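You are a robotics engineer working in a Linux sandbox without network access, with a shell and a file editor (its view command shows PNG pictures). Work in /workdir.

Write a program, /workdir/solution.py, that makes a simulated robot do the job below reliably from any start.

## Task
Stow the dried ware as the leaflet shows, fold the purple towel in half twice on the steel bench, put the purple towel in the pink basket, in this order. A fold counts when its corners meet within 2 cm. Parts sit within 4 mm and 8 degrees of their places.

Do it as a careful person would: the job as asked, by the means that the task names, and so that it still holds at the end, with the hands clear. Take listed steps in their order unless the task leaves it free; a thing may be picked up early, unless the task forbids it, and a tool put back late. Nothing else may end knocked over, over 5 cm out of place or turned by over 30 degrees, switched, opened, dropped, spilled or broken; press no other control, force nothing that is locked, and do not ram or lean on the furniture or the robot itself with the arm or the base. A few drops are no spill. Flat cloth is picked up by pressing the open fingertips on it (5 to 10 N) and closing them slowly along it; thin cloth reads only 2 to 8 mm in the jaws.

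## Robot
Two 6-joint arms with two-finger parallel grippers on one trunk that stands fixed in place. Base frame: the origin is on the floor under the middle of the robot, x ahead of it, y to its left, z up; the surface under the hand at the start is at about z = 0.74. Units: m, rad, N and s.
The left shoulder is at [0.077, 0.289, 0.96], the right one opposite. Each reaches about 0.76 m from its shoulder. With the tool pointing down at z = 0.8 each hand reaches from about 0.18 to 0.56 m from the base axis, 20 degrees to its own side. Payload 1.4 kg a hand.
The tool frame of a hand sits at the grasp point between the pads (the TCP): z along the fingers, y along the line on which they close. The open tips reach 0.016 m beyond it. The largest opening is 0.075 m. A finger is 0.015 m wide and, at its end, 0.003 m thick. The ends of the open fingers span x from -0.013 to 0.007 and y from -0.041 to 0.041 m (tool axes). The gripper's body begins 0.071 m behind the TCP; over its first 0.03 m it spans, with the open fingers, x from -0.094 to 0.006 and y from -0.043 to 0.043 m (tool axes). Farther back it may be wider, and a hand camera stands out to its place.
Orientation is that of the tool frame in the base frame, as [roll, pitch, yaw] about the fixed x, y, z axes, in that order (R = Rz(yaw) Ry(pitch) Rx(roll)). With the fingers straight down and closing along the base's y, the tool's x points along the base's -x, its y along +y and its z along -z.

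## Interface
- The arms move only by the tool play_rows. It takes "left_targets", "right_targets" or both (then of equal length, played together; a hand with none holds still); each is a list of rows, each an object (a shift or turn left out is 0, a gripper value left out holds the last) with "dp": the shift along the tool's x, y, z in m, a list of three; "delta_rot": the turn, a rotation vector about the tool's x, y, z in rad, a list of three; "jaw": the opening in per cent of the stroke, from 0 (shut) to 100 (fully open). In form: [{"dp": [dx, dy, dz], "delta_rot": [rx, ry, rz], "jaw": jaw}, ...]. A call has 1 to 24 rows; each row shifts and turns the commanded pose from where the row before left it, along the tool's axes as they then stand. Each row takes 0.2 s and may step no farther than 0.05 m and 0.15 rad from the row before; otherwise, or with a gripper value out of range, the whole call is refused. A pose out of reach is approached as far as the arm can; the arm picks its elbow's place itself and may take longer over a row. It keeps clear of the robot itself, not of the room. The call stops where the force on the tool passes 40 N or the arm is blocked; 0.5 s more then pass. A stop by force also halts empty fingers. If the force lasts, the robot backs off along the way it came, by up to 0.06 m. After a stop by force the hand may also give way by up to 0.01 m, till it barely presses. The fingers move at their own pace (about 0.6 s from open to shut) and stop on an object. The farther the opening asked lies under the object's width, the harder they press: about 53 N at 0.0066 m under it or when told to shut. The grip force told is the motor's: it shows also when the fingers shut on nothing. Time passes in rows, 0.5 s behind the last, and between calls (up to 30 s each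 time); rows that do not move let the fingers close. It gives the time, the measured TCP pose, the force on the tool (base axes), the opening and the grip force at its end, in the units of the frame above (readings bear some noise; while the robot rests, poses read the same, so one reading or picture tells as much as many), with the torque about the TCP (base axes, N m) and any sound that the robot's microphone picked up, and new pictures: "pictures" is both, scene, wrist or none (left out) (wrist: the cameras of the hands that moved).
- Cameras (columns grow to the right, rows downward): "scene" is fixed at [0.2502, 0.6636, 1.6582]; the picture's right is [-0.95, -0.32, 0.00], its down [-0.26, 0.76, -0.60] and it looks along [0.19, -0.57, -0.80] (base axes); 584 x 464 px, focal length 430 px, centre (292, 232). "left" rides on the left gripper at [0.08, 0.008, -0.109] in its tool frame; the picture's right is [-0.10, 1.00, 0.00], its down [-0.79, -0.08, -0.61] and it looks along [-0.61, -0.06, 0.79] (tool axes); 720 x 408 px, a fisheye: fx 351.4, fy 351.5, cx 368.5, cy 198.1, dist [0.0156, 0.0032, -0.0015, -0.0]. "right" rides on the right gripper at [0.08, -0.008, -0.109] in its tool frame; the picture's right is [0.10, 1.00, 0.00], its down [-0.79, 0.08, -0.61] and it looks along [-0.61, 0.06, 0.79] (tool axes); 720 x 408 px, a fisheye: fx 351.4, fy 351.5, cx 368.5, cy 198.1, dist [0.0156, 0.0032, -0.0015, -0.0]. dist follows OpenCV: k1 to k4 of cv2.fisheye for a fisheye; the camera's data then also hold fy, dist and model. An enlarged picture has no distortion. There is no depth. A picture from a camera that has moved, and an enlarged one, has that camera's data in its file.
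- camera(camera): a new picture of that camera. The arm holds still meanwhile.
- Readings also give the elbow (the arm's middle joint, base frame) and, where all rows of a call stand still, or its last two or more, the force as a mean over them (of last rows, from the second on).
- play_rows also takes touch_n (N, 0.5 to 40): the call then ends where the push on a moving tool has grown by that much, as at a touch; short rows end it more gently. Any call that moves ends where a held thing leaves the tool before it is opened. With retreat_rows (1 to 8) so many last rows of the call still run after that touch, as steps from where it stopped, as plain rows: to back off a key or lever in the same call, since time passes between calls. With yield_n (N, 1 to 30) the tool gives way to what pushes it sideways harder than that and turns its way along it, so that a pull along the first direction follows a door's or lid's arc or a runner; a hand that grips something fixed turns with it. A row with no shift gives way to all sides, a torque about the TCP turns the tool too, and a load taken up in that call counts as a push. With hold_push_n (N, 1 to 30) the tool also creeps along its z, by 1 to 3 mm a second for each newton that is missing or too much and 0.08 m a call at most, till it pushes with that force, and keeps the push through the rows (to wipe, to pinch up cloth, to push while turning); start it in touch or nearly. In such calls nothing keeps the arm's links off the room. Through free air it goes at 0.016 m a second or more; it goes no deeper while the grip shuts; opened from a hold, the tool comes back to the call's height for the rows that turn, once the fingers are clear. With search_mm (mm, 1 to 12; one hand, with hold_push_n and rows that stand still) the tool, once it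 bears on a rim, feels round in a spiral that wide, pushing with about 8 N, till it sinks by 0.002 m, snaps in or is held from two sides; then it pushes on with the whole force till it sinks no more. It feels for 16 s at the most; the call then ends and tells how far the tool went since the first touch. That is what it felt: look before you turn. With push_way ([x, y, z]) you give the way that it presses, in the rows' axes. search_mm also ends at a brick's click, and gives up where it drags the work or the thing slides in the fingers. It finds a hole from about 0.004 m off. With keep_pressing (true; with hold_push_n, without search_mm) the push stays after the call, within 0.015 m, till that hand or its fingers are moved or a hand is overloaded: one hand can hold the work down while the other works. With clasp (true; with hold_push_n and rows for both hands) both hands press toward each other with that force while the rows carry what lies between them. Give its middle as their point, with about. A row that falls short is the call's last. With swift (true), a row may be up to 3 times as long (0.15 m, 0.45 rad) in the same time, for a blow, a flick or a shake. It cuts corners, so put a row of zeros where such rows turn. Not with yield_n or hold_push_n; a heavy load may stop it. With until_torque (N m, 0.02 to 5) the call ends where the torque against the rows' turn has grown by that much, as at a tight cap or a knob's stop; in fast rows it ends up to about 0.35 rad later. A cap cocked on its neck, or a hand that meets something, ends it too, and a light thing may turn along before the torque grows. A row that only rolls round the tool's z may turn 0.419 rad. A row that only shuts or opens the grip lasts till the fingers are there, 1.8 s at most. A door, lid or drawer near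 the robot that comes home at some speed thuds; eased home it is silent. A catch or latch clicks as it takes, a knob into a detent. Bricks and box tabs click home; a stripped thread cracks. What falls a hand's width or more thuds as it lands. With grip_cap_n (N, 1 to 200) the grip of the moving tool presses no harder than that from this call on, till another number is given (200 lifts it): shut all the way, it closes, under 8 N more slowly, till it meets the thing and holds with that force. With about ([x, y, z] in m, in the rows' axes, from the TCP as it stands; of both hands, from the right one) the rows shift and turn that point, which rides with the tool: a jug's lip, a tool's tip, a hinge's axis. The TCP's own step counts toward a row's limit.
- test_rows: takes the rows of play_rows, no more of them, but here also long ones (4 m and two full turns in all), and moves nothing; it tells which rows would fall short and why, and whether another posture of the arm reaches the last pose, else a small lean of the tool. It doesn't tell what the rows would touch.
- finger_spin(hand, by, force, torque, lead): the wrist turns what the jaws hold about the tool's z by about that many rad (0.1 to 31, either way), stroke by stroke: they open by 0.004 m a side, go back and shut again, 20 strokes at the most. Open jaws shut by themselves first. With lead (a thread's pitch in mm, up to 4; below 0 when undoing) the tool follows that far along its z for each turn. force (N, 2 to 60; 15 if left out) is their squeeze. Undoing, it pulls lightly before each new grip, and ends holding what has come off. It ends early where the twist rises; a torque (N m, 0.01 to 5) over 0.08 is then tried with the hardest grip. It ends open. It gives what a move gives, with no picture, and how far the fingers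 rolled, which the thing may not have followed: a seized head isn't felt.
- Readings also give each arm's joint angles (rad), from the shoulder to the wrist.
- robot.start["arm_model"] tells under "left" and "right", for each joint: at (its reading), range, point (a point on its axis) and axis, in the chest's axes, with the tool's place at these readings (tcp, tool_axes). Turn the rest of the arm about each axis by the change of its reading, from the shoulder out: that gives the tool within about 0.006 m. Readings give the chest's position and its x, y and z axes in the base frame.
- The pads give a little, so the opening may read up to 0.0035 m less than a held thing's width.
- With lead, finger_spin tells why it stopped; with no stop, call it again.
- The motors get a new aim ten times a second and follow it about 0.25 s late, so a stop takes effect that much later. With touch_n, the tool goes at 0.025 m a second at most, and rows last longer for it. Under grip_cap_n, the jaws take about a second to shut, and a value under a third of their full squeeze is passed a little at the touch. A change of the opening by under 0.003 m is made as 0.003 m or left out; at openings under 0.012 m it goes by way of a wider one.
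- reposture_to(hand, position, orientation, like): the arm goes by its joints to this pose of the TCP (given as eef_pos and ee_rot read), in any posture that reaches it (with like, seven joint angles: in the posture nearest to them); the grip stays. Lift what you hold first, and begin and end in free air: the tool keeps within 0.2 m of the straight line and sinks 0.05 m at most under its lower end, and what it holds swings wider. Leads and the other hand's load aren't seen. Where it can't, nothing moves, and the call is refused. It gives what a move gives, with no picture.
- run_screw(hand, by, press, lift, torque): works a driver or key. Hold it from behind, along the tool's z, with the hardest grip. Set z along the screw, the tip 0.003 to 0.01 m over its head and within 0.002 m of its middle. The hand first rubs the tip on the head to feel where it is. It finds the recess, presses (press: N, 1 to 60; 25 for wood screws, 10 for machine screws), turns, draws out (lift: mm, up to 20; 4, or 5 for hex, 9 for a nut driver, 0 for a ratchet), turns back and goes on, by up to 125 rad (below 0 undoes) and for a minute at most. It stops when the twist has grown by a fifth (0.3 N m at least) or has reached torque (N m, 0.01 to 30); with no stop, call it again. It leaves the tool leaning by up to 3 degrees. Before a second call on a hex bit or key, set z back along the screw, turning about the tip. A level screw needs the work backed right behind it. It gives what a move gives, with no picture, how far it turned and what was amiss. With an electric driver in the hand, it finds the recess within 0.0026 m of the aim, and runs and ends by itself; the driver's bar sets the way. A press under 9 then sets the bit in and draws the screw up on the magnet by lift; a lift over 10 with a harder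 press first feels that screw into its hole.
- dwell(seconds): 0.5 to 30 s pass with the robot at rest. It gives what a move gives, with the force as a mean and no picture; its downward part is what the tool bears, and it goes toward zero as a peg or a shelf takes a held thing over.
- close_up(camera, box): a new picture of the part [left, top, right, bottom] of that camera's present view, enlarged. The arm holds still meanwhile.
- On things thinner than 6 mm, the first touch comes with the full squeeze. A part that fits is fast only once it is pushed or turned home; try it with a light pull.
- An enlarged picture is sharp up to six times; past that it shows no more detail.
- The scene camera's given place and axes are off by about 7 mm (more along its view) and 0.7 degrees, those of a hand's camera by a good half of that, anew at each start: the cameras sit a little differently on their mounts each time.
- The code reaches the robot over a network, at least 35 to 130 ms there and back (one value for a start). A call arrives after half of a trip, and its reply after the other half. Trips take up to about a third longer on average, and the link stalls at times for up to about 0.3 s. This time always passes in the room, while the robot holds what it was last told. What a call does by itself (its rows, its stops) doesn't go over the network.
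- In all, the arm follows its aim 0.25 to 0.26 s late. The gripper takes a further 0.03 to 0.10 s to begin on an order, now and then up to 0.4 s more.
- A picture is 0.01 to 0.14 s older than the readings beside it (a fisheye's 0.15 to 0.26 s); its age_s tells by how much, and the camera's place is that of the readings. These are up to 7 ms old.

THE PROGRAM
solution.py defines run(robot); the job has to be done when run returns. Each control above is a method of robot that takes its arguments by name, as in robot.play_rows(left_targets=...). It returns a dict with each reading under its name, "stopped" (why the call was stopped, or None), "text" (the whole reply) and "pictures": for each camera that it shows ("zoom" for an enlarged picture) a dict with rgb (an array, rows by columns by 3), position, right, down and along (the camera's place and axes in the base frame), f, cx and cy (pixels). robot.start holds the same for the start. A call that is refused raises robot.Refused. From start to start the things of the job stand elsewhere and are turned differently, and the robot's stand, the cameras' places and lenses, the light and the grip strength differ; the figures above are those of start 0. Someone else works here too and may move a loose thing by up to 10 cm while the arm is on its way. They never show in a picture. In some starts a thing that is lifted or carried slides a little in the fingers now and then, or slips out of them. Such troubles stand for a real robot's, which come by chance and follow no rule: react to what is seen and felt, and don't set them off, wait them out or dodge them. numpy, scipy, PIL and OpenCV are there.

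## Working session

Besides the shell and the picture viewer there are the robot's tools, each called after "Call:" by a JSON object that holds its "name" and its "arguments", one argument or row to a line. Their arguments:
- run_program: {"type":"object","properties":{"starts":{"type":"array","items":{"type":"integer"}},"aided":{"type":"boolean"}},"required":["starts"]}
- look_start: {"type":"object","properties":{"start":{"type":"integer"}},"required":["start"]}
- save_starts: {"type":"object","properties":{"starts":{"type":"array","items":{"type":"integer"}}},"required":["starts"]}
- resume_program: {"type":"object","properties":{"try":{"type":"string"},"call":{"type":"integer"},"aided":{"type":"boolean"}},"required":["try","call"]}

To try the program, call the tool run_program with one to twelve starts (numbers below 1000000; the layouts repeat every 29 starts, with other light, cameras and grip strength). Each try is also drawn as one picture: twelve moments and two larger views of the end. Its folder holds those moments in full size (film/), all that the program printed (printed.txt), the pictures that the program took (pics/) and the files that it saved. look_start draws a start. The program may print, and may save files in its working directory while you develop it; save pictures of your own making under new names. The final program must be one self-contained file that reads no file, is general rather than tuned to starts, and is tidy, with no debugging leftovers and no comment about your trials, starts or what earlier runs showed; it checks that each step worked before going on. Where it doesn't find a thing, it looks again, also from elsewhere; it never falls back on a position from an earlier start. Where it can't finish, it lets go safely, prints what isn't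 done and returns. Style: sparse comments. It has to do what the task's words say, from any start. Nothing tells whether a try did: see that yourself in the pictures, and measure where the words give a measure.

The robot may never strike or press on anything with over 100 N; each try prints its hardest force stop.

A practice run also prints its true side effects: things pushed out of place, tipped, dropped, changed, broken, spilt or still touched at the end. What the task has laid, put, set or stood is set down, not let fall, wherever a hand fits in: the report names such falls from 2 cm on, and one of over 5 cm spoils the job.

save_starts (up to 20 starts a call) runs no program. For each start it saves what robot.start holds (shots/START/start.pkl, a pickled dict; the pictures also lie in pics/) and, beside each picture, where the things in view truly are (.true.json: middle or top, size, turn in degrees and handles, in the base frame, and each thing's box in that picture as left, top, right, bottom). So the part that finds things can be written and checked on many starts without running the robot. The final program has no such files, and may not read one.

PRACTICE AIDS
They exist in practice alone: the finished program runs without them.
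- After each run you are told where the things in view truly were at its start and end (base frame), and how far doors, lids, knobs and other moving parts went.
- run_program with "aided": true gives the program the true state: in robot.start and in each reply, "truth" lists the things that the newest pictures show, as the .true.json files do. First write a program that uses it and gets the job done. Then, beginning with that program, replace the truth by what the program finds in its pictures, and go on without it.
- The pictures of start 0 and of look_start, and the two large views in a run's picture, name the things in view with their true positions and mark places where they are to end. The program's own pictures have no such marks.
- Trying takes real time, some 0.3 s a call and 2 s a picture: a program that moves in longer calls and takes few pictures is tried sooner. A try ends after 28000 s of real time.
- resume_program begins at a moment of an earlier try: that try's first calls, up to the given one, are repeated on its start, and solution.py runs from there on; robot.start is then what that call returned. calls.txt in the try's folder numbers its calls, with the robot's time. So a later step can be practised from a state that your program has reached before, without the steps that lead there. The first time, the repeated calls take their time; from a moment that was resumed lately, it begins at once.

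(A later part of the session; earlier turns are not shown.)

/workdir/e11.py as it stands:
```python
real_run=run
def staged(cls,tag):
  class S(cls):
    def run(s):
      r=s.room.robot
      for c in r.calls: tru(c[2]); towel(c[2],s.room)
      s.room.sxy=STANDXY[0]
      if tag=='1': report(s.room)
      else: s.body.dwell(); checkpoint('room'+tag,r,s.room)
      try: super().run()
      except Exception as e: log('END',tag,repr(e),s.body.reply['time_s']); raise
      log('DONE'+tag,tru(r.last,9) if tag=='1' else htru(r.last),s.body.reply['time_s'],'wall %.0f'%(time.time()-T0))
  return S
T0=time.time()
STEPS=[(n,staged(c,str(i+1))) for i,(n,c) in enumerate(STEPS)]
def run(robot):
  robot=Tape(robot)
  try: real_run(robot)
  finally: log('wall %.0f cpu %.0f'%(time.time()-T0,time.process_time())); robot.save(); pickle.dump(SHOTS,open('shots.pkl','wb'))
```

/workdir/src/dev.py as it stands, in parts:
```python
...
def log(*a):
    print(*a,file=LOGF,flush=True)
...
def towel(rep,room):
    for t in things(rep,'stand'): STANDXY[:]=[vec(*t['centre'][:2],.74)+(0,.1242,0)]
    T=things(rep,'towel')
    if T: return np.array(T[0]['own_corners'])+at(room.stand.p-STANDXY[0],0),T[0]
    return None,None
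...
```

Call:
{"name": "run_program", "arguments": {
  "starts": [130,131,132,133,134,135,136,137,138,139,140,141],
  "aided": true
}}

```text
start 130: the program ran to its end; ended at 274 s after 131 calls; force stops 0; side effects: none; picture: runs/083_start130/film.png
truly, at the start (base frame, m): ware stand middle [0.595, -0.181, 0.881], turned -90.0 degrees; large nesting basin middle [0.422, -0.632, 0.773], turned -90.0 degrees; small nesting basin middle [0.265, -0.495, 0.77], turned -90.0 degrees; blue-rimmed rice bowl middle [0.35, 0.21, 0.771], turned -90.0 degrees; blue-rimmed rice bowl middle [0.239, 0.311, 0.771], turned -90.0 degrees; blue-rimmed rice bowl middle [0.239, 0.109, 0.771], turned -90.0 degrees; blue-rimmed rice bowl middle [0.461, 0.311, 0.771], turned -90.0 degrees; blue-rimmed rice bowl middle [0.461, 0.109, 0.771], turned -90.0 degrees; blue-rimmed rice bowl middle [0.24, -0.668, 0.771], turned -90.0 degrees; short ladle middle [0.589, -0.576, 0.753], turned -88.0 degrees; short ladle middle [0.646, -0.615, 0.753], turned 92.0 degrees; short ladle middle [0.701, -0.573, 0.753], turned -88.0 degrees; purple towel middle [0.312, -0.188, 0.755], its own corners [[0.365, -0.228, 0.741], [0.337, -0.132, 0.741], [0.228, -0.096, 0.742], [0.27, -0.344, 0.745]], 45% lying open; steel bench top [0.57, -0.38, 0.74], turned -90.0 degrees; ware basket top [0.622, 0.177, 0.744], turned -90.0 degrees; blue draining tray middle [0.35, 0.21, 0.745], turned -90.0 degrees
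truly, at the end (base frame, m): ware stand middle [0.595, -0.181, 0.881], turned -90.0 degrees; large nesting basin middle [0.579, -0.063, 0.78], turned 25.0 degrees; small nesting basin middle [0.265, -0.495, 0.77], turned -90.0 degrees; blue-rimmed rice bowl middle [0.35, 0.21, 0.771], turned -90.0 degrees; blue-rimmed rice bowl middle [0.239, 0.311, 0.771], turned -90.0 degrees; blue-rimmed rice bowl middle [0.239, 0.109, 0.771], turned -90.0 degrees; blue-rimmed rice bowl middle [0.461, 0.311, 0.771], turned -90.0 degrees; blue-rimmed rice bowl middle [0.461, 0.109, 0.771], turned -90.0 degrees; blue-rimmed rice bowl middle [0.24, -0.668, 0.771], turned -90.0 degrees; short ladle middle [0.589, -0.576, 0.753], turned -88.0 degrees; short ladle middle [0.646, -0.615, 0.753], turned 92.0 degrees; short ladle middle [0.701, -0.573, 0.753], turned -88.0 degrees; purple towel middle [0.312, -0.188, 0.755], its own corners [[0.365, -0.228, 0.741], [0.337, -0.132, 0.741], [0.228, -0.096, 0.742], [0.27, -0.344, 0.745]], 45% lying open; steel bench top [0.57, -0.38, 0.74], turned -90.0 degrees; ware basket top [0.622, 0.177, 0.744], turned -90.0 degrees; blue draining tray middle [0.35, -0.57, 0.745], turned -90.0 degrees
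Stopped, because a large basin could not be stacked. Not done: stacking the basins and bowls; hanging the ladles; folding the towel and putting it in the basket.

start 131: the program ran to its end; ended at 822 s after 501 calls; force stops 0; side effects: none; picture: runs/083_start131/film.png
truly, at the start (base frame, m): ware stand middle [0.595, -0.081, 0.881], turned -90.0 degrees; large nesting basin middle [0.422, -0.532, 0.773], turned -90.0 degrees; small nesting basin middle [0.265, -0.395, 0.77], turned -90.0 degrees; blue-rimmed rice bowl middle [0.35, 0.31, 0.771], turned -90.0 degrees; blue-rimmed rice bowl middle [0.239, 0.411, 0.771], turned -90.0 degrees; blue-rimmed rice bowl middle [0.239, 0.209, 0.771], turned -90.0 degrees; blue-rimmed rice bowl middle [0.461, 0.411, 0.771], turned -90.0 degrees; blue-rimmed rice bowl middle [0.461, 0.209, 0.771], turned -90.0 degrees; blue-rimmed rice bowl middle [0.24, -0.568, 0.771], turned -90.0 degrees; short ladle middle [0.579, -0.47, 0.753], turned -90.0 degrees; short ladle middle [0.635, -0.51, 0.753], turned 90.0 degrees; short ladle middle [0.691, -0.47, 0.753], turned -90.0 degrees; purple towel middle [0.312, -0.088, 0.755], its own corners [[0.365, -0.128, 0.741], [0.337, -0.032, 0.741], [0.228, 0.004, 0.742], [0.27, -0.244, 0.745]], 45% lying open; steel bench top [0.57, -0.28, 0.74], turned -90.0 degrees; ware basket top [0.625, 0.272, 0.744], turned -89.0 degrees; blue draining tray middle [0.35, -0.47, 0.745], turned -90.0 degrees
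truly, at the end (base frame, m): ware stand middle [0.595, -0.08, 0.881], turned -90.0 degrees; large nesting basin middle [0.595, 0.044, 0.777], turned 26.0 degrees; small nesting basin middle [0.594, 0.044, 0.778], turned 28.0 degrees; blue-rimmed rice bowl middle [0.595, 0.046, 0.792], turned -177.0 degrees; blue-rimmed rice bowl middle [0.595, 0.046, 0.822], turned 156.0 degrees; blue-rimmed rice bowl middle [0.595, 0.046, 0.813], turned 66.0 degrees; blue-rimmed rice bowl middle [0.595, 0.046, 0.801], turned -109.0 degrees; blue-rimmed rice bowl middle [0.595, 0.046, 0.782], turned -42.0 degrees; blue-rimmed rice bowl middle [0.595, 0.046, 0.832], turned -46.0 degrees; short ladle middle [0.638, -0.093, 0.895], turned 6.0 degrees; short ladle middle [0.635, -0.173, 0.895], turned -1.0 degrees; short ladle middle [0.637, -0.254, 0.895], turned 8.0 degrees; purple towel middle [0.312, -0.088, 0.755], its own corners [[0.365, -0.128, 0.741], [0.337, -0.032, 0.741], [0.228, 0.004, 0.742], [0.27, -0.244, 0.745]], 45% lying open; steel bench top [0.57, -0.28, 0.74], turned -90.0 degrees; ware basket top [0.625, 0.272, 0.744], turned -89.0 degrees; blue draining tray middle [0.35, 0.31, 0.745], turned -90.0 degrees
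Stopped, because the towel could not be folded. Not done: folding the towel and putting it in the basket.

start 132: the program ran to its end; ended at 567 s after 352 calls; force stops 0; side effects: none; picture: runs/083_start132/film.png
truly, at the start (base frame, m): ware stand middle [0.595, -0.181, 0.881], turned -90.0 degrees; large nesting basin middle [0.422, -0.632, 0.773], turned -90.0 degrees; small nesting basin middle [0.265, -0.495, 0.77], turned -90.0 degrees; blue-rimmed rice bowl middle [0.35, 0.21, 0.771], turned -90.0 degrees; blue-rimmed rice bowl middle [0.239, 0.311, 0.771], turned -90.0 degrees; blue-rimmed rice bowl middle [0.239, 0.109, 0.771], turned -90.0 degrees; blue-rimmed rice bowl middle [0.461, 0.311, 0.771], turned -90.0 degrees; blue-rimmed rice bowl middle [0.461, 0.109, 0.771], turned -90.0 degrees; blue-rimmed rice bowl middle [0.24, -0.668, 0.771], turned -90.0 degrees; short ladle middle [0.579, -0.57, 0.753], turned -90.0 degrees; short ladle middle [0.635, -0.61, 0.753], turned 90.0 degrees; short ladle middle [0.691, -0.57, 0.753], turned -90.0 degrees; purple towel middle [0.312, -0.188, 0.755], its own corners [[0.365, -0.228, 0.741], [0.337, -0.132, 0.741], [0.228, -0.096, 0.742], [0.27, -0.344, 0.745]], 45% lying open; steel bench top [0.57, -0.38, 0.74], turned -90.0 degrees; ware basket top [0.638, 0.169, 0.744], turned -88.0 degrees; blue draining tray middle [0.35, -0.57, 0.745], turned -90.0 degrees
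truly, at the end (base frame, m): ware stand middle [0.595, -0.18, 0.881], turned -90.0 degrees; large nesting basin middle [0.595, -0.056, 0.777], turned -1.0 degrees; small nesting basin middle [0.594, -0.056, 0.778], turned 23.0 degrees; blue-rimmed rice bowl middle [0.593, -0.055, 0.792], turned 158.0 degrees; blue-rimmed rice bowl middle [0.239, 0.311, 0.771], turned -90.0 degrees; blue-rimmed rice bowl middle [0.593, -0.056, 0.811], turned 22.0 degrees; blue-rimmed rice bowl middle [0.593, -0.056, 0.801], turned -158.0 degrees; blue-rimmed rice bowl middle [0.593, -0.056, 0.782], turned -135.0 degrees; blue-rimmed rice bowl middle [0.24, -0.668, 0.771], turned -90.0 degrees; short ladle middle [0.579, -0.57, 0.753], turned -90.0 degrees; short ladle middle [0.635, -0.61, 0.753], turned 90.0 degrees; short ladle middle [0.691, -0.57, 0.753], turned -90.0 degrees; purple towel middle [0.312, -0.188, 0.755], its own corners [[0.365, -0.228, 0.741], [0.337, -0.132, 0.741], [0.228, -0.096, 0.742], [0.27, -0.344, 0.745]], 45% lying open; steel bench top [0.57, -0.38, 0.74], turned -90.0 degrees; ware basket top [0.638, 0.169, 0.744], turned -88.0 degrees; blue draining tray middle [0.35, 0.21, 0.745], turned -90.0 degrees
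Stopped, because a bowl could not be stacked. Not done: stacking the basins and bowls; hanging the ladles; folding the towel and putting it in the basket.

start 133: the program ran to its end; ended at 995 s after 555 calls; force stops 0; side effects: none; picture: runs/083_start133/film.png
truly, at the start (base frame, m): ware stand middle [0.595, -0.081, 0.881], turned -90.0 degrees; large nesting basin middle [0.422, -0.532, 0.773], turned -90.0 degrees; small nesting basin middle [0.265, -0.395, 0.77], turned -90.0 degrees; blue-rimmed rice bowl middle [0.35, 0.31, 0.771], turned -90.0 degrees; blue-rimmed rice bowl middle [0.239, 0.411, 0.771], turned -90.0 degrees; blue-rimmed rice bowl middle [0.239, 0.209, 0.771], turned -90.0 degrees; blue-rimmed rice bowl middle [0.461, 0.411, 0.771], turned -90.0 degrees; blue-rimmed rice bowl middle [0.461, 0.209, 0.771], turned -90.0 degrees; blue-rimmed rice bowl middle [0.24, -0.568, 0.771], turned -90.0 degrees; short ladle middle [0.579, -0.47, 0.753], turned -90.0 degrees; short ladle middle [0.635, -0.51, 0.753], turned 90.0 degrees; short ladle middle [0.691, -0.47, 0.753], turned -90.0 degrees; purple towel middle [0.312, -0.088, 0.755], its own corners [[0.365, -0.128, 0.741], [0.337, -0.032, 0.741], [0.228, 0.004, 0.742], [0.27, -0.244, 0.745]], 45% lying open; steel bench top [0.57, -0.28, 0.74], turned -90.0 degrees; ware basket top [0.621, 0.284, 0.744], turned -90.0 degrees; blue draining tray middle [0.35, -0.47, 0.745], turned -90.0 degrees
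truly, at the end (base frame, m): ware stand middle [0.595, -0.08, 0.881], turned -90.0 degrees; large nesting basin middle [0.595, 0.043, 0.777], turned 2.0 degrees; small nesting basin middle [0.594, 0.045, 0.778], turned 48.0 degrees; blue-rimmed rice bowl middle [0.595, 0.044, 0.792], turned -179.0 degrees; blue-rimmed rice bowl middle [0.595, 0.043, 0.82], turned 136.0 degrees; blue-rimmed rice bowl middle [0.595, 0.043, 0.811], turned 24.0 degrees; blue-rimmed rice bowl middle [0.595, 0.043, 0.801], turned -111.0 degrees; blue-rimmed rice bowl middle [0.595, 0.044, 0.783], turned -44.0 degrees; blue-rimmed rice bowl middle [0.595, 0.043, 0.83], turned 113.0 degrees; short ladle middle [0.636, -0.093, 0.895], turned 1.0 degrees; short ladle middle [0.636, -0.173, 0.895], turned 2.0 degrees; short ladle middle [0.637, -0.253, 0.895], turned 2.0 degrees; purple towel middle [0.64, 0.297, 0.757], its own corners [[0.567, 0.347, 0.748], [0.568, 0.342, 0.751], [0.573, 0.346, 0.755], [0.572, 0.348, 0.745]], 23% lying open; steel bench top [0.57, -0.28, 0.74], turned -90.0 degrees; ware basket top [0.62, 0.284, 0.744], turned -90.0 degrees; blue draining tray middle [0.35, 0.308, 0.745], turned -90.0 degrees
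Done: the ware is stowed, and the towel lies folded in the basket.

start 134: the program ran to its end; ended at 1022 s after 600 calls; force stops 0; side effects: none; picture: runs/083_start134/film.png
truly, at the start (base frame, m): ware stand middle [0.595, -0.181, 0.881], turned -90.0 degrees; large nesting basin middle [0.422, -0.632, 0.773], turned -90.0 degrees; small nesting basin middle [0.265, -0.495, 0.77], turned -90.0 degrees; blue-rimmed rice bowl middle [0.35, 0.21, 0.771], turned -90.0 degrees; blue-rimmed rice bowl middle [0.239, 0.311, 0.771], turned -90.0 degrees; blue-rimmed rice bowl middle [0.239, 0.109, 0.771], turned -90.0 degrees; blue-rimmed rice bowl middle [0.461, 0.311, 0.771], turned -90.0 degrees; blue-rimmed rice bowl middle [0.461, 0.109, 0.771], turned -90.0 degrees; blue-rimmed rice bowl middle [0.24, -0.668, 0.771], turned -90.0 degrees; short ladle middle [0.588, -0.565, 0.753], turned -88.0 degrees; short ladle middle [0.645, -0.603, 0.753], turned 92.0 degrees; short ladle middle [0.7, -0.56, 0.753], turned -88.0 degrees; purple towel middle [0.312, -0.188, 0.755], its own corners [[0.365, -0.228, 0.741], [0.337, -0.132, 0.741], [0.228, -0.096, 0.742], [0.27, -0.344, 0.745]], 45% lying open; steel bench top [0.57, -0.38, 0.74], turned -90.0 degrees; ware basket top [0.629, 0.174, 0.744], turned -92.0 degrees; blue draining tray middle [0.35, 0.21, 0.745], turned -90.0 degrees
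truly, at the end (base frame, m): ware stand middle [0.595, -0.181, 0.881], turned -90.0 degrees; large nesting basin middle [0.594, -0.056, 0.777], turned 0.0 degrees; small nesting basin middle [0.593, -0.056, 0.778], turned 23.0 degrees; blue-rimmed rice bowl middle [0.595, -0.054, 0.792], turned 136.0 degrees; blue-rimmed rice bowl middle [0.596, -0.054, 0.82], turned 136.0 degrees; blue-rimmed rice bowl middle [0.596, -0.054, 0.811], turned 45.0 degrees; blue-rimmed rice bowl middle [0.595, -0.054, 0.801], turned -157.0 degrees; blue-rimmed rice bowl middle [0.595, -0.054, 0.782], turned -135.0 degrees; blue-rimmed rice bowl middle [0.595, -0.054, 0.83], turned 68.0 degrees; short ladle middle [0.636, -0.193, 0.895], turned 4.0 degrees; short ladle middle [0.633, -0.273, 0.895], turned 2.0 degrees; short ladle middle [0.636, -0.353, 0.895], turned 1.0 degrees; purple towel middle [0.642, 0.186, 0.754], its own corners [[0.572, 0.243, 0.747], [0.576, 0.234, 0.754], [0.58, 0.236, 0.761], [0.578, 0.239, 0.745]], 26% lying open; steel bench top [0.57, -0.38, 0.74], turned -90.0 degrees; ware basket top [0.628, 0.174, 0.744], turned -92.0 degrees; blue draining tray middle [0.35, 0.21, 0.745], turned -90.0 degrees
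Done: the ware is stowed, and the towel lies folded in the basket.

start 135: the program ran to its end; ended at 992 s after 577 calls; force stops 0; side effects: none; picture: runs/083_start135/film.png
truly, at the start (base frame, m): ware stand middle [0.595, -0.08, 0.881], turned -90.0 degrees; large nesting basin middle [0.422, -0.532, 0.773], turned -90.0 degrees; small nesting basin middle [0.265, -0.395, 0.77], turned -90.0 degrees; blue-rimmed rice bowl middle [0.35, 0.31, 0.771], turned -90.0 degrees; blue-rimmed rice bowl middle [0.239, 0.411, 0.771], turned -90.0 degrees; blue-rimmed rice bowl middle [0.239, 0.209, 0.771], turned -90.0 degrees; blue-rimmed rice bowl middle [0.461, 0.411, 0.771], turned -90.0 degrees; blue-rimmed rice bowl middle [0.461, 0.209, 0.771], turned -90.0 degrees; blue-rimmed rice bowl middle [0.24, -0.568, 0.771], turned -90.0 degrees; short ladle middle [0.587, -0.472, 0.753], turned -92.0 degrees; short ladle middle [0.641, -0.514, 0.753], turned 88.0 degrees; short ladle middle [0.699, -0.476, 0.753], turned -92.0 degrees; purple towel middle [0.312, -0.087, 0.755], its own corners [[0.365, -0.127, 0.741], [0.337, -0.032, 0.741], [0.228, 0.004, 0.742], [0.27, -0.244, 0.745]], 45% lying open; steel bench top [0.57, -0.28, 0.74], turned -90.0 degrees; ware basket top [0.621, 0.284, 0.744], turned -90.0 degrees; blue draining tray middle [0.35, -0.47, 0.745], turned -90.0 degrees
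truly, at the end (base frame, m): ware stand middle [0.595, -0.08, 0.881], turned -90.0 degrees; large nesting basin middle [0.594, 0.044, 0.777], turned 24.0 degrees; small nesting basin middle [0.594, 0.044, 0.778], turned 26.0 degrees; blue-rimmed rice bowl middle [0.594, 0.046, 0.792], turned 180.0 degrees; blue-rimmed rice bowl middle [0.594, 0.046, 0.821], turned 156.0 degrees; blue-rimmed rice bowl middle [0.594, 0.046, 0.811], turned 68.0 degrees; blue-rimmed rice bowl middle [0.594, 0.046, 0.801], turned -113.0 degrees; blue-rimmed rice bowl middle [0.594, 0.046, 0.782], turned -45.0 degrees; blue-rimmed rice bowl middle [0.594, 0.046, 0.833], turned 95.0 degrees; short ladle middle [0.635, -0.093, 0.895], turned 3.0 degrees; short ladle middle [0.635, -0.173, 0.895], turned 2.0 degrees; short ladle middle [0.632, -0.253, 0.896], turned -2.0 degrees; purple towel middle [0.631, 0.299, 0.756], its own corners [[0.554, 0.344, 0.749], [0.559, 0.339, 0.755], [0.56, 0.34, 0.762], [0.566, 0.348, 0.745]], 25% lying open; steel bench top [0.57, -0.28, 0.74], turned -90.0 degrees; ware basket top [0.62, 0.284, 0.744], turned -90.0 degrees; blue draining tray middle [0.35, 0.309, 0.745], turned -90.0 degrees
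Done: the ware is stowed, and the towel lies folded in the basket.

start 136: the program ran to its end; ended at 1249 s after 723 calls; force stops 0; side effects: none; picture: runs/083_start136/film.png
truly, at the start (base frame, m): ware stand middle [0.595, -0.181, 0.881], turned -90.0 degrees; large nesting basin middle [0.422, -0.632, 0.773], turned -90.0 degrees; small nesting basin middle [0.265, -0.495, 0.77], turned -90.0 degrees; blue-rimmed rice bowl middle [0.35, 0.21, 0.771], turned -90.0 degrees; blue-rimmed rice bowl middle [0.239, 0.311, 0.771], turned -90.0 degrees; blue-rimmed rice bowl middle [0.239, 0.109, 0.771], turned -90.0 degrees; blue-rimmed rice bowl middle [0.461, 0.311, 0.771], turned -90.0 degrees; blue-rimmed rice bowl middle [0.461, 0.109, 0.771], turned -90.0 degrees; blue-rimmed rice bowl middle [0.24, -0.668, 0.771], turned -90.0 degrees; short ladle middle [0.579, -0.57, 0.753], turned -90.0 degrees; short ladle middle [0.635, -0.61, 0.753], turned 90.0 degrees; short ladle middle [0.691, -0.57, 0.753], turned -90.0 degrees; purple towel middle [0.312, -0.188, 0.755], its own corners [[0.365, -0.228, 0.741], [0.337, -0.132, 0.741], [0.228, -0.096, 0.742], [0.27, -0.344, 0.745]], 45% lying open; steel bench top [0.57, -0.38, 0.74], turned -90.0 degrees; ware basket top [0.621, 0.184, 0.744], turned -90.0 degrees; blue draining tray middle [0.35, -0.57, 0.745], turned -90.0 degrees
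truly, at the end (base frame, m): ware stand middle [0.595, -0.18, 0.881], turned -90.0 degrees; large nesting basin middle [0.595, -0.056, 0.777], turned 1.0 degrees; small nesting basin middle [0.595, -0.057, 0.778], turned 23.0 degrees; blue-rimmed rice bowl middle [0.595, -0.055, 0.782], turned 133.0 degrees; blue-rimmed rice bowl middle [0.595, -0.055, 0.814], turned 133.0 degrees; blue-rimmed rice bowl middle [0.594, -0.055, 0.803], turned 47.0 degrees; blue-rimmed rice bowl middle [0.595, -0.055, 0.792], turned -160.0 degrees; blue-rimmed rice bowl middle [0.595, -0.055, 0.835], turned -20.0 degrees; blue-rimmed rice bowl middle [0.595, -0.055, 0.825], turned 70.0 degrees; short ladle middle [0.636, -0.193, 0.895], turned 1.0 degrees; short ladle middle [0.634, -0.273, 0.895], turned -3.0 degrees; short ladle middle [0.636, -0.353, 0.895], turned 1.0 degrees; purple towel middle [0.646, 0.176, 0.754], its own corners [[0.565, 0.228, 0.753], [0.617, 0.256, 0.745], [0.579, 0.246, 0.745], [0.563, 0.231, 0.75]], 29% lying open; steel bench top [0.57, -0.38, 0.74], turned -90.0 degrees; ware basket top [0.621, 0.184, 0.744], turned -90.0 degrees; blue draining tray middle [0.351, 0.203, 0.745], turned -90.0 degrees
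Done: the ware is stowed, and the towel lies folded in the basket.

start 137: the program ran to its end; ended at 1132 s after 653 calls; force stops 0; side effects: none; picture: runs/083_start137/film.png
truly, at the start (base frame, m): ware stand middle [0.645, -0.13, 0.881], turned -90.0 degrees; large nesting basin middle [0.472, -0.582, 0.773], turned -90.0 degrees; small nesting basin middle [0.315, -0.445, 0.77], turned -90.0 degrees; blue-rimmed rice bowl middle [0.4, 0.26, 0.771], turned -90.0 degrees; blue-rimmed rice bowl middle [0.289, 0.361, 0.771], turned -90.0 degrees; blue-rimmed rice bowl middle [0.289, 0.159, 0.771], turned -90.0 degrees; blue-rimmed rice bowl middle [0.511, 0.361, 0.771], turned -90.0 degrees; blue-rimmed rice bowl middle [0.511, 0.159, 0.771], turned -90.0 degrees; blue-rimmed rice bowl middle [0.29, -0.618, 0.771], turned -90.0 degrees; short ladle middle [0.629, -0.519, 0.753], turned -90.0 degrees; short ladle middle [0.685, -0.56, 0.753], turned 90.0 degrees; short ladle middle [0.741, -0.519, 0.753], turned -90.0 degrees; purple towel middle [0.362, -0.137, 0.755], its own corners [[0.415, -0.177, 0.741], [0.387, -0.081, 0.741], [0.278, -0.046, 0.742], [0.32, -0.294, 0.745]], 45% lying open; steel bench top [0.62, -0.33, 0.74], turned -90.0 degrees; ware basket top [0.671, 0.234, 0.744], turned -90.0 degrees; blue draining tray middle [0.4, 0.26, 0.745], turned -90.0 degrees
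truly, at the end (base frame, m): ware stand middle [0.645, -0.13, 0.881], turned -90.0 degrees; large nesting basin middle [0.645, -0.006, 0.777], turned 3.0 degrees; small nesting basin middle [0.644, -0.005, 0.778], turned 25.0 degrees; blue-rimmed rice bowl middle [0.646, -0.007, 0.792], turned -113.0 degrees; blue-rimmed rice bowl middle [0.646, -0.007, 0.821], turned 178.0 degrees; blue-rimmed rice bowl middle [0.646, -0.007, 0.811], turned 44.0 degrees; blue-rimmed rice bowl middle [0.646, -0.007, 0.802], turned -136.0 degrees; blue-rimmed rice bowl middle [0.646, -0.007, 0.782], turned -24.0 degrees; blue-rimmed rice bowl middle [0.646, -0.007, 0.83], turned 66.0 degrees; short ladle middle [0.686, -0.142, 0.895], turned 3.0 degrees; short ladle middle [0.686, -0.303, 0.895], turned -1.0 degrees; short ladle middle [0.686, -0.222, 0.895], turned 6.0 degrees; purple towel middle [0.689, 0.252, 0.754], its own corners [[0.617, 0.301, 0.748], [0.616, 0.298, 0.754], [0.618, 0.303, 0.758], [0.623, 0.303, 0.745]], 25% lying open; steel bench top [0.62, -0.33, 0.74], turned -90.0 degrees; ware basket top [0.671, 0.234, 0.744], turned -90.0 degrees; blue draining tray middle [0.4, 0.256, 0.745], turned -90.0 degrees
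Done: the ware is stowed, and the towel lies folded in the basket.

start 138: the program ran to its end; ended at 963 s after 539 calls; force stops 0; side effects: none; picture: runs/083_start138/film.png
truly, at the start (base frame, m): ware stand middle [0.595, -0.181, 0.881], turned -90.0 degrees; large nesting basin middle [0.422, -0.632, 0.773], turned -90.0 degrees; small nesting basin middle [0.265, -0.495, 0.77], turned -90.0 degrees; blue-rimmed rice bowl middle [0.35, 0.21, 0.771], turned -90.0 degrees; blue-rimmed rice bowl middle [0.239, 0.311, 0.771], turned -90.0 degrees; blue-rimmed rice bowl middle [0.239, 0.109, 0.771], turned -90.0 degrees; blue-rimmed rice bowl middle [0.461, 0.311, 0.771], turned -90.0 degrees; blue-rimmed rice bowl middle [0.461, 0.109, 0.771], turned -90.0 degrees; blue-rimmed rice bowl middle [0.24, -0.668, 0.771], turned -90.0 degrees; short ladle middle [0.579, -0.57, 0.753], turned -90.0 degrees; short ladle middle [0.635, -0.61, 0.753], turned 90.0 degrees; short ladle middle [0.691, -0.57, 0.753], turned -90.0 degrees; purple towel middle [0.312, -0.188, 0.755], its own corners [[0.365, -0.228, 0.741], [0.337, -0.132, 0.741], [0.228, -0.096, 0.742], [0.27, -0.344, 0.745]], 45% lying open; steel bench top [0.57, -0.38, 0.74], turned -90.0 degrees; ware basket top [0.621, 0.184, 0.744], turned -90.0 degrees; blue draining tray middle [0.35, -0.57, 0.745], turned -90.0 degrees
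truly, at the end (base frame, m): ware stand middle [0.595, -0.18, 0.881], turned -90.0 degrees; large nesting basin middle [0.595, -0.056, 0.777], turned 0.0 degrees; small nesting basin middle [0.595, -0.056, 0.778], turned 22.0 degrees; blue-rimmed rice bowl middle [0.593, -0.057, 0.792], turned 162.0 degrees; blue-rimmed rice bowl middle [0.594, -0.057, 0.82], turned 140.0 degrees; blue-rimmed rice bowl middle [0.594, -0.057, 0.811], turned 49.0 degrees; blue-rimmed rice bowl middle [0.594, -0.057, 0.801], turned -153.0 degrees; blue-rimmed rice bowl middle [0.593, -0.057, 0.782], turned -18.0 degrees; blue-rimmed rice bowl middle [0.594, -0.057, 0.83], turned 72.0 degrees; short ladle middle [0.635, -0.193, 0.895], turned -2.0 degrees; short ladle middle [0.636, -0.273, 0.895], turned 2.0 degrees; short ladle middle [0.635, -0.354, 0.895], turned 0.0 degrees; purple towel middle [0.642, 0.184, 0.753], its own corners [[0.572, 0.251, 0.745], [0.567, 0.25, 0.748], [0.567, 0.249, 0.755], [0.611, 0.253, 0.745]], 28% lying open; steel bench top [0.57, -0.38, 0.74], turned -90.0 degrees; ware basket top [0.621, 0.184, 0.744], turned -90.0 degrees; blue draining tray middle [0.35, 0.21, 0.745], turned -90.0 degrees
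Done: the ware is stowed, and the towel lies folded in the basket.

start 139: the program ran to its end; ended at 912 s after 526 calls; force stops 0; side effects: none; picture: runs/083_start139/film.png
truly, at the start (base frame, m): ware stand middle [0.595, -0.131, 0.881], turned -90.0 degrees; large nesting basin middle [0.422, -0.582, 0.773], turned -90.0 degrees; small nesting basin middle [0.265, -0.445, 0.77], turned -90.0 degrees; blue-rimmed rice bowl middle [0.35, 0.26, 0.771], turned -90.0 degrees; blue-rimmed rice bowl middle [0.239, 0.361, 0.771], turned -90.0 degrees; blue-rimmed rice bowl middle [0.239, 0.159, 0.771], turned -90.0 degrees; blue-rimmed rice bowl middle [0.461, 0.361, 0.771], turned -90.0 degrees; blue-rimmed rice bowl middle [0.461, 0.159, 0.771], turned -90.0 degrees; blue-rimmed rice bowl middle [0.24, -0.618, 0.771], turned -90.0 degrees; short ladle middle [0.593, -0.509, 0.753], turned -91.0 degrees; short ladle middle [0.648, -0.551, 0.753], turned 89.0 degrees; short ladle middle [0.705, -0.512, 0.753], turned -91.0 degrees; purple towel middle [0.312, -0.138, 0.755], its own corners [[0.365, -0.178, 0.741], [0.337, -0.082, 0.741], [0.228, -0.046, 0.742], [0.27, -0.294, 0.745]], 45% lying open; steel bench top [0.57, -0.33, 0.74], turned -90.0 degrees; ware basket top [0.621, 0.234, 0.744], turned -90.0 degrees; blue draining tray middle [0.35, -0.52, 0.745], turned -90.0 degrees
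truly, at the end (base frame, m): ware stand middle [0.595, -0.13, 0.881], turned -90.0 degrees; large nesting basin middle [0.594, -0.005, 0.777], turned 25.0 degrees; small nesting basin middle [0.594, -0.006, 0.778], turned 26.0 degrees; blue-rimmed rice bowl middle [0.597, -0.007, 0.792], turned 159.0 degrees; blue-rimmed rice bowl middle [0.597, -0.007, 0.82], turned 137.0 degrees; blue-rimmed rice bowl middle [0.597, -0.007, 0.811], turned 70.0 degrees; blue-rimmed rice bowl middle [0.597, -0.007, 0.801], turned -133.0 degrees; blue-rimmed rice bowl middle [0.597, -0.007, 0.782], turned -22.0 degrees; blue-rimmed rice bowl middle [0.597, -0.007, 0.83], turned 92.0 degrees; short ladle middle [0.636, -0.143, 0.895], turned 3.0 degrees; short ladle middle [0.634, -0.222, 0.895], turned 2.0 degrees; short ladle middle [0.635, -0.303, 0.895], turned 2.0 degrees; purple towel middle [0.639, 0.25, 0.754], its own corners [[0.57, 0.3, 0.747], [0.566, 0.293, 0.752], [0.568, 0.295, 0.756], [0.576, 0.305, 0.745]], 26% lying open; steel bench top [0.57, -0.33, 0.74], turned -90.0 degrees; ware basket top [0.621, 0.234, 0.744], turned -90.0 degrees; blue draining tray middle [0.351, 0.251, 0.745], turned -90.0 degrees
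Done: the ware is stowed, and the towel lies folded in the basket.

start 140: the program ran to its end; ended at 757 s after 452 calls; force stops 0; side effects: none; picture: runs/083_start140/film.png
truly, at the start (base frame, m): ware stand middle [0.645, -0.081, 0.881], turned -90.0 degrees; large nesting basin middle [0.472, -0.532, 0.773], turned -90.0 degrees; small nesting basin middle [0.315, -0.395, 0.77], turned -90.0 degrees; blue-rimmed rice bowl middle [0.4, 0.31, 0.771], turned -90.0 degrees; blue-rimmed rice bowl middle [0.289, 0.411, 0.771], turned -90.0 degrees; blue-rimmed rice bowl middle [0.289, 0.209, 0.771], turned -90.0 degrees; blue-rimmed rice bowl middle [0.511, 0.411, 0.771], turned -90.0 degrees; blue-rimmed rice bowl middle [0.511, 0.209, 0.771], turned -90.0 degrees; blue-rimmed rice bowl middle [0.29, -0.568, 0.771], turned -90.0 degrees; short ladle middle [0.639, -0.465, 0.753], turned -91.0 degrees; short ladle middle [0.694, -0.507, 0.753], turned 89.0 degrees; short ladle middle [0.751, -0.467, 0.753], turned -91.0 degrees; purple towel middle [0.362, -0.088, 0.755], its own corners [[0.415, -0.128, 0.741], [0.387, -0.032, 0.741], [0.278, 0.004, 0.742], [0.32, -0.244, 0.745]], 45% lying open; steel bench top [0.62, -0.28, 0.74], turned -90.0 degrees; ware basket top [0.678, 0.276, 0.744], turned -89.0 degrees; blue draining tray middle [0.4, -0.47, 0.745], turned -90.0 degrees
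truly, at the end (base frame, m): ware stand middle [0.645, -0.08, 0.881], turned -90.0 degrees; large nesting basin middle [0.644, 0.044, 0.777], turned 6.0 degrees; small nesting basin middle [0.644, 0.044, 0.778], turned 47.0 degrees; blue-rimmed rice bowl middle [0.643, 0.045, 0.792], turned -116.0 degrees; blue-rimmed rice bowl middle [0.643, 0.045, 0.822], turned 159.0 degrees; blue-rimmed rice bowl middle [0.643, 0.045, 0.813], turned 24.0 degrees; blue-rimmed rice bowl middle [0.643, 0.045, 0.803], turned -155.0 degrees; blue-rimmed rice bowl middle [0.643, 0.045, 0.783], turned -116.0 degrees; blue-rimmed rice bowl middle [0.643, 0.045, 0.832], turned 91.0 degrees; short ladle middle [0.686, -0.093, 0.895], turned 3.0 degrees; short ladle middle [0.684, -0.173, 0.895], turned -1.0 degrees; short ladle middle [0.683, -0.253, 0.895], turned -2.0 degrees; purple towel middle [0.362, -0.088, 0.755], its own corners [[0.415, -0.128, 0.741], [0.387, -0.032, 0.741], [0.278, 0.004, 0.742], [0.32, -0.244, 0.745]], 45% lying open; steel bench top [0.62, -0.28, 0.74], turned -90.0 degrees; ware basket top [0.678, 0.276, 0.744], turned -89.0 degrees; blue draining tray middle [0.4, 0.31, 0.745], turned -90.0 degrees
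Stopped, because the towel could not be folded. Not done: folding the towel and putting it in the basket.

start 141: the program ran to its end; ended at 1048 s after 631 calls; force stops 0; side effects: none; picture: runs/083_start141/film.png
truly, at the start (base frame, m): ware stand middle [0.645, -0.13, 0.881], turned -90.0 degrees; large nesting basin middle [0.472, -0.582, 0.773], turned -90.0 degrees; small nesting basin middle [0.315, -0.445, 0.77], turned -90.0 degrees; blue-rimmed rice bowl middle [0.4, 0.26, 0.771], turned -90.0 degrees; blue-rimmed rice bowl middle [0.289, 0.361, 0.771], turned -90.0 degrees; blue-rimmed rice bowl middle [0.289, 0.159, 0.771], turned -90.0 degrees; blue-rimmed rice bowl middle [0.511, 0.361, 0.771], turned -90.0 degrees; blue-rimmed rice bowl middle [0.511, 0.159, 0.771], turned -90.0 degrees; blue-rimmed rice bowl middle [0.29, -0.618, 0.771], turned -90.0 degrees; short ladle middle [0.629, -0.519, 0.753], turned -90.0 degrees; short ladle middle [0.685, -0.56, 0.753], turned 90.0 degrees; short ladle middle [0.741, -0.519, 0.753], turned -90.0 degrees; purple towel middle [0.362, -0.137, 0.755], its own corners [[0.415, -0.177, 0.741], [0.387, -0.081, 0.741], [0.278, -0.046, 0.742], [0.32, -0.294, 0.745]], 45% lying open; steel bench top [0.62, -0.33, 0.74], turned -90.0 degrees; ware basket top [0.671, 0.234, 0.744], turned -90.0 degrees; blue draining tray middle [0.4, 0.26, 0.745], turned -90.0 degrees
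truly, at the end (base frame, m): ware stand middle [0.645, -0.13, 0.881], turned -90.0 degrees; large nesting basin middle [0.645, -0.005, 0.777], turned 26.0 degrees; small nesting basin middle [0.645, -0.005, 0.778], turned 28.0 degrees; blue-rimmed rice bowl middle [0.641, -0.007, 0.792], turned 160.0 degrees; blue-rimmed rice bowl middle [0.641, -0.007, 0.823], turned 174.0 degrees; blue-rimmed rice bowl middle [0.641, -0.007, 0.813], turned -164.0 degrees; blue-rimmed rice bowl middle [0.641, -0.007, 0.804], turned -141.0 degrees; blue-rimmed rice bowl middle [0.641, -0.007, 0.782], turned -133.0 degrees; blue-rimmed rice bowl middle [0.641, -0.007, 0.832], turned 84.0 degrees; short ladle middle [0.683, -0.143, 0.895], turned -3.0 degrees; short ladle middle [0.686, -0.223, 0.895], turned 3.0 degrees; short ladle middle [0.685, -0.303, 0.895], turned 0.0 degrees; purple towel middle [0.362, -0.137, 0.755], its own corners [[0.415, -0.177, 0.741], [0.387, -0.081, 0.741], [0.278, -0.046, 0.742], [0.32, -0.294, 0.745]], 45% lying open; steel bench top [0.62, -0.33, 0.74], turned -90.0 degrees; ware basket top [0.671, 0.234, 0.744], turned -90.0 degrees; blue draining tray middle [0.4, 0.26, 0.745], turned -90.0 degrees
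Stopped, because the towel could not be folded. Not done: folding the towel and putting it in the basket.
```

```bash
cd /workdir; cat > t3.sh <<'G'
#!/bin/bash
n=${1:-$(ls runs | tail -1 | cut -c1-3)}
for d in runs/${n}_*; do echo "== ${d:5}"; grep -E "${2:-DONE|END|AGAIN|STOP|CYC (bef|aft)|FINAL|^wall}" $d/log.txt | grep -v "held thing\|as much as was" | sed -e 's/^ *//' -e 's/GAPS //' -e 's/REL //' -e 's/CYC //' | cut -c1-${3:-190}; done; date
G
chmod +x t3.sh; ./t3.sh
```

```text
== 083_start130
AGAIN it was moved
AGAIN it is not where it was
AGAIN it is not where it was
AGAIN it is not where it was
AGAIN out of reach
AGAIN out of reach
AGAIN out of reach
AGAIN out of reach
AGAIN out of reach
AGAIN out of reach
END 1 GiveUp('a large basin could not be stacked') 273.6
wall 479 cpu 81
== 083_start131
DONE1 L(-1 -1 8|0,4) S(-1 -1 12|0,6) B(0 1 16|0,3) B(0 1 26|0,3) B(0 1 35|0,4) B(0 1 46|1,-2) B(0 1 55|1,-2) B(0 1 65|1,-1) 478.1 wall 876
DONE2 (43 -138 155|6,73) (40 -218 155|-1,73) (42 -299 155|8,73) 811.7 wall 1463
END 3 GiveUp('the towel could not be folded') 816.4
wall 1478 cpu 148
== 083_start132
AGAIN out of reach
AGAIN out of reach
AGAIN out of reach
AGAIN out of reach
AGAIN out of reach
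AGAIN out of reach
AGAIN out of reach
AGAIN out of reach
AGAIN out of reach
AGAIN out of reach
AGAIN out of reach
AGAIN out of reach
AGAIN out of reach
AGAIN out of reach
AGAIN out of reach
END 1 GiveUp('a bowl could not be stacked') 564.3
wall 988 cpu 99
== 083_start133
DONE1 L(0 -2 8|0,2) S(-2 0 12|0,3) B(0 -1 17|0,1) B(0 -1 26|0,1) B(0 -1 36|0,2) B(0 -1 45|0,2) B(0 -1 53|0,1) B(0 -1 63|0,0) 443.8 wall 732
AGAIN it is not where it was
DONE2 (41 -138 155|1,73) (41 -218 155|2,73) (42 -298 155|2,73) 773.6 wall 1283
before B(-10 6 2) C(-8 0 12) D(-1 -4 -5) top 35 MAX 19
after  B(-5 -1 3) C(-1 -6 7) D(1 -5 -3) top 42 MAX 10
FINAL [0.1437 0.1357] [0.0821 0.077 ]
DONE3 (41 -138 155|1,73) (41 -218 155|2,73) (42 -298 155|2,73) 991.6 wall 1762
wall 1765 cpu 169
== 083_start134
DONE1 L(-1 0 8|0,0) S(-2 0 12|0,0) B(0 2 16|0,0) B(0 2 26|0,1) B(0 2 35|0,0) B(1 2 45|0,0) B(1 2 53|0,1) B(0 2 63|0,0) 457.6 wall 849
DONE2 (41 -137 155|4,73) (38 -217 155|2,73) (41 -297 155|1,73) 821.4 wall 1487
before B(-14 1 4) C(-14 -4 9) D(-6 -5 -5) top 32 MAX 17
after  B(-9 -4 7) C(-7 -8 14) D(-4 -6 -2) top 31 MAX 18
FINAL [0.1581 0.1464] [0.0794 0.0842]
DONE3 (41 -137 155|4,73) (38 -217 155|2,73) (41 -297 155|1,73) 1019.1 wall 1951
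wall 1954 cpu 158
== 083_start135
DONE1 L(-1 -1 8|0,2) S(-1 -2 12|0,4) B(-1 1 16|0,0) B(-1 1 26|0,0) B(-1 1 35|0,0) B(-1 1 45|0,0) B(-1 1 54|0,-2) B(-1 1 66|1,5) 500.6 wall 831
DONE2 (40 -138 155|3,73) (40 -218 155|2,73) (37 -298 156|-2,73) 795.5 wall 1323
before B(-12 -1 4) C(-16 -3 14) D(0 -14 -5) top 33 MAX 27
after  B(-5 -5 6) C(-4 -6 13) D(4 -12 -4) top 42 MAX 20
FINAL [0.151  0.1388] [0.0773 0.0872]
DONE3 (40 -138 155|3,73) (40 -218 155|2,73) (37 -298 156|-2,73) 989.4 wall 1738
wall 1740 cpu 161
== 083_start136
DONE1 L(0 -1 8|0,1) S(0 -2 12|0,0) B(0 0 16|0,-3) B(0 0 26|0,-2) B(0 0 37|0,2) B(0 0 47|0,-2) B(0 -1 58|1,2) B(0 0 68|1,2) 516.3 wall 979
DONE2 (41 -138 155|1,73) (40 -217 155|-5,73) (41 -298 155|1,73) 858.6 wall 1567
AGAIN the towel does not lie flat
before B(19 -25 -26) C(21 -10 -14) D(5 3 -2) top 32 MAX 41
after  B(28 -52 -8) C(18 -14 -8) D(3 2 -3) top 38 MAX 60
FINAL [0.1644 0.153 ] [0.0995 0.0835]
DONE3 (41 -138 155|1,73) (39 -218 155|-3,73) (41 -298 155|1,73) 1246.4 wall 2515
wall 2518 cpu 179
== 083_start137
AGAIN it was moved
DONE1 L(0 -1 8|0,3) S(-1 0 12|0,2) B(1 -2 16|0,-2) B(1 -2 26|0,0) B(1 -2 36|0,-1) B(1 -2 45|0,-1) B(1 -2 54|0,-2) B(1 -2 63|0,-2) 503.5 wall 940
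DONE2 (41 -137 155|3,73) (41 -298 155|-1,73) (41 -217 155|6,73) 831.8 wall 1514
AGAIN too much cloth is in the fingers
before B(-7 4 7) C(-1 0 14) D(1 -5 -4) top 40 MAX 19
after  B(-3 1 6) C(2 -1 10) D(2 -6 -3) top 32 MAX 14
FINAL [0.1498 0.137 ] [0.0818 0.0854]
DONE3 (41 -137 155|3,73) (41 -298 155|-1,73) (41 -217 155|6,73) 1128.5 wall 2142
wall 2145 cpu 175
== 083_start138
DONE1 L(0 -1 8|0,0) S(0 -1 12|0,-0) B(-2 -2 16|0,4) B(-1 -2 26|0,4) B(-1 -2 35|0,4) B(-1 -2 45|0,4) B(-1 -2 53|0,5) B(-1 -2 63|0,4) 429.2 wall 720
DONE2 (40 -138 155|-2,73) (41 -218 155|2,73) (40 -299 155|0,73) 727.7 wall 1210
before B(-6 5 4) C(-7 4 12) D(3 -13 -5) top 36 MAX 26
after  B(-1 5 3) C(-2 5 10) D(3 -39 0) top 36 MAX 45
FINAL [0.1588 0.1412] [0.0985 0.075 ]
DONE3 (40 -138 155|-2,73) (41 -218 155|2,73) (40 -299 155|0,73) 960.1 wall 1674
wall 1676 cpu 154
== 083_start139
DONE1 L(-1 0 8|0,4) S(-2 -1 12|0,4) B(1 -2 17|0,2) B(1 -2 26|0,2) B(1 -2 36|0,2) B(2 -2 45|0,2) B(2 -2 54|0,2) B(2 -2 63|0,3) 393.6 wall 751
DONE2 (41 -138 155|3,73) (39 -217 155|2,73) (40 -298 155|2,73) 695.3 wall 1321
before B(-11 6 5) C(-10 3 12) D(2 -5 -5) top 35 MAX 22
after  B(-7 4 5) C(-5 2 9) D(5 -6 -2) top 32 MAX 17
FINAL [0.1568 0.1374] [0.0822 0.0816]
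DONE3 (41 -138 155|3,73) (39 -217 155|2,73) (40 -298 155|2,73) 909.0 wall 1841
wall 1844 cpu 153
== 083_start140
DONE1 L(-1 -1 8|0,6) S(-1 -1 12|0,2) B(-2 0 17|0,-4) B(-2 0 26|0,-4) B(-2 0 38|0,2) B(-2 0 46|0,2) B(-2 0 55|0,2) B(-2 0 65|0,2) 451.9 wall 755
DONE2 (41 -138 155|3,73) (39 -218 155|-1,73) (38 -298 155|-2,73) 746.7 wall 1234
END 3 GiveUp('the towel could not be folded') 751.4
wall 1248 cpu 138
== 083_start141
AGAIN out of reach
AGAIN the right hand cannot reach [ 0.365 -0.348  0.904]
AGAIN the right hand cannot reach [ 0.351 -0.372  0.905]
AGAIN the right hand cannot reach [ 0.36  -0.343  0.91 ]
AGAIN the right hand cannot reach [ 0.346 -0.365  0.906]
AGAIN the right hand cannot reach [ 0.343 -0.362  0.906]
AGAIN the right hand cannot reach [ 0.341 -0.359  0.906]
AGAIN the right hand cannot reach [ 0.339 -0.354  0.906]
AGAIN the right hand cannot reach [ 0.337 -0.352  0.907]
DONE1 L(-1 0 8|0,4) S(0 0 12|0,6) B(-4 -2 16|0,2) B(-4 -2 26|0,2) B(-4 -2 38|0,-6) B(-4 -2 46|0,-6) B(-4 -2 56|0,-6) B(-4 -2 65|0,-6) 699.1 wall 1135
DONE2 (38 -138 155|-3,73) (41 -218 155|3,73) (40 -298 155|0,73) 1036.9 wall 1618
END 3 GiveUp('the towel could not be folded') 1041.9
wall 1630 cpu 194
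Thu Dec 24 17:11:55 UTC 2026
```

```bash
cd /workdir; python3 strip.py final_083.py
for s in 131 140 141; do sed -n '/checkpoint room3/,$p' runs/083_start$s/log.txt | cut -c1-150; done; echo; sed -n '5,$p' runs/083_start130/log.txt | cut -c1-170 | head -70
```

```text
undefined set() unused set() 2347 lines, longest 143
checkpoint room3 495
 816.4 see 365 -125 1 | 337 -29 1 | 228 7 2 | 270 -241 5 open 0.45 top 54 gap 0.0 0.0
   GAPS 
   box [ 0.3037 -0.1002  0.74  ] 39 230 180 fill 0.693
   hems [5.35, 12.65]
END 3 GiveUp('the towel could not be folded') 816.4
wall 1478 cpu 148
checkpoint room3 446
 751.4 see 420 -129 1 | 392 -33 1 | 283 3 2 | 325 -245 5 open 0.45 top 54 gap 0.0 0.0
   GAPS 
   box [ 0.356  -0.1058  0.74  ] 37 217 181 fill 0.680
   hems [5.24, 16.04]
END 3 GiveUp('the towel could not be folded') 751.4
wall 1248 cpu 138
checkpoint room3 625
1041.9 see 420 -175 1 | 392 -79 1 | 283 -44 2 | 325 -292 5 open 0.45 top 54 gap 0.0 0.0
   GAPS 
   box [ 0.3572 -0.1538  0.74  ] 37 220 183 fill 0.683
   hems []
END 3 GiveUp('the towel could not be folded') 1041.9
wall 1630 cpu 194

   measure l 0.03 [-9.9  2.5] z 8.3 tilt 0.3  
   found [ 0.3031 -0.5336  0.7236] 8.435763970138519
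plan large basin right (40, 1, 0) 117.8
   moved 165.7 tilt 5.0
plan large basin right (70, 1, 0) 124.7
   moved 3.4 tilt 1.8
   moved 12.0 tilt 7.5
   AGAIN it was moved
plan large basin right (200, -1, 0) 138.0
   AGAIN it is not where it was
   found [ 0.3979 -0.6443  0.7263] 2.3479746477513026
plan large basin right (200, -1, 0) 157.2
   AGAIN it is not where it was
   found [ 0.4255 -0.6687  0.7563] 6.98636048425094
plan large basin right (70, 1, 0) 173.2
   moved 22.4 tilt 0.8
plan large basin right (80, 1, 0) 180.1
   moved 21.4 tilt 1.3
plan large basin right (80, 1, 0) 183.4
   moved 1.3 tilt 2.3
   moved 5.6 tilt 2.3
   miss [-0.7  0.1 -0.3]
   in hand yawerr 3.1 [0.28] [-1.3  0.3 -1.2] [ 2.1  1.7 -1.4] tilt 2.7 0.0081
   in hand yawerr 3.8 [0.21 0.23] [ 0.   1.7 -4. ] [ 1.  11.  -0.4] tilt 6.8 0.0081
   in hand yawerr 5.9 [0.27] [-1.1 -2.1 -1.5] [6.2 1.3 0.1] tilt 7.4 0.0088
   near  [ 3.6  2.6 13. ] [-7.2  1.2 24.3] L(19 -20 12|5,5)
   open  [-6.   1.8 -2.3] [-0.3  0.9  9.5] L(5 -19 25|24,7)
   STOP play_rows stopped in row 5 (right hand): the held thing left the tool; the commanded pose is now the measured one
   AGAIN stopped in row 5 (right hand): the held thing left the tool; the commanded pose is now the measured one
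   found [ 0.3045 -0.5347  0.7239] 4.44642451446073
plan large basin right (50, 1, 0) 255.7
   AGAIN it is not where it was
   AGAIN out of reach
   AGAIN out of reach
   AGAIN out of reach
   AGAIN out of reach
   AGAIN out of reach
   AGAIN out of reach
END 1 GiveUp('a large basin could not be stacked') 273.6
wall 479 cpu 81
```

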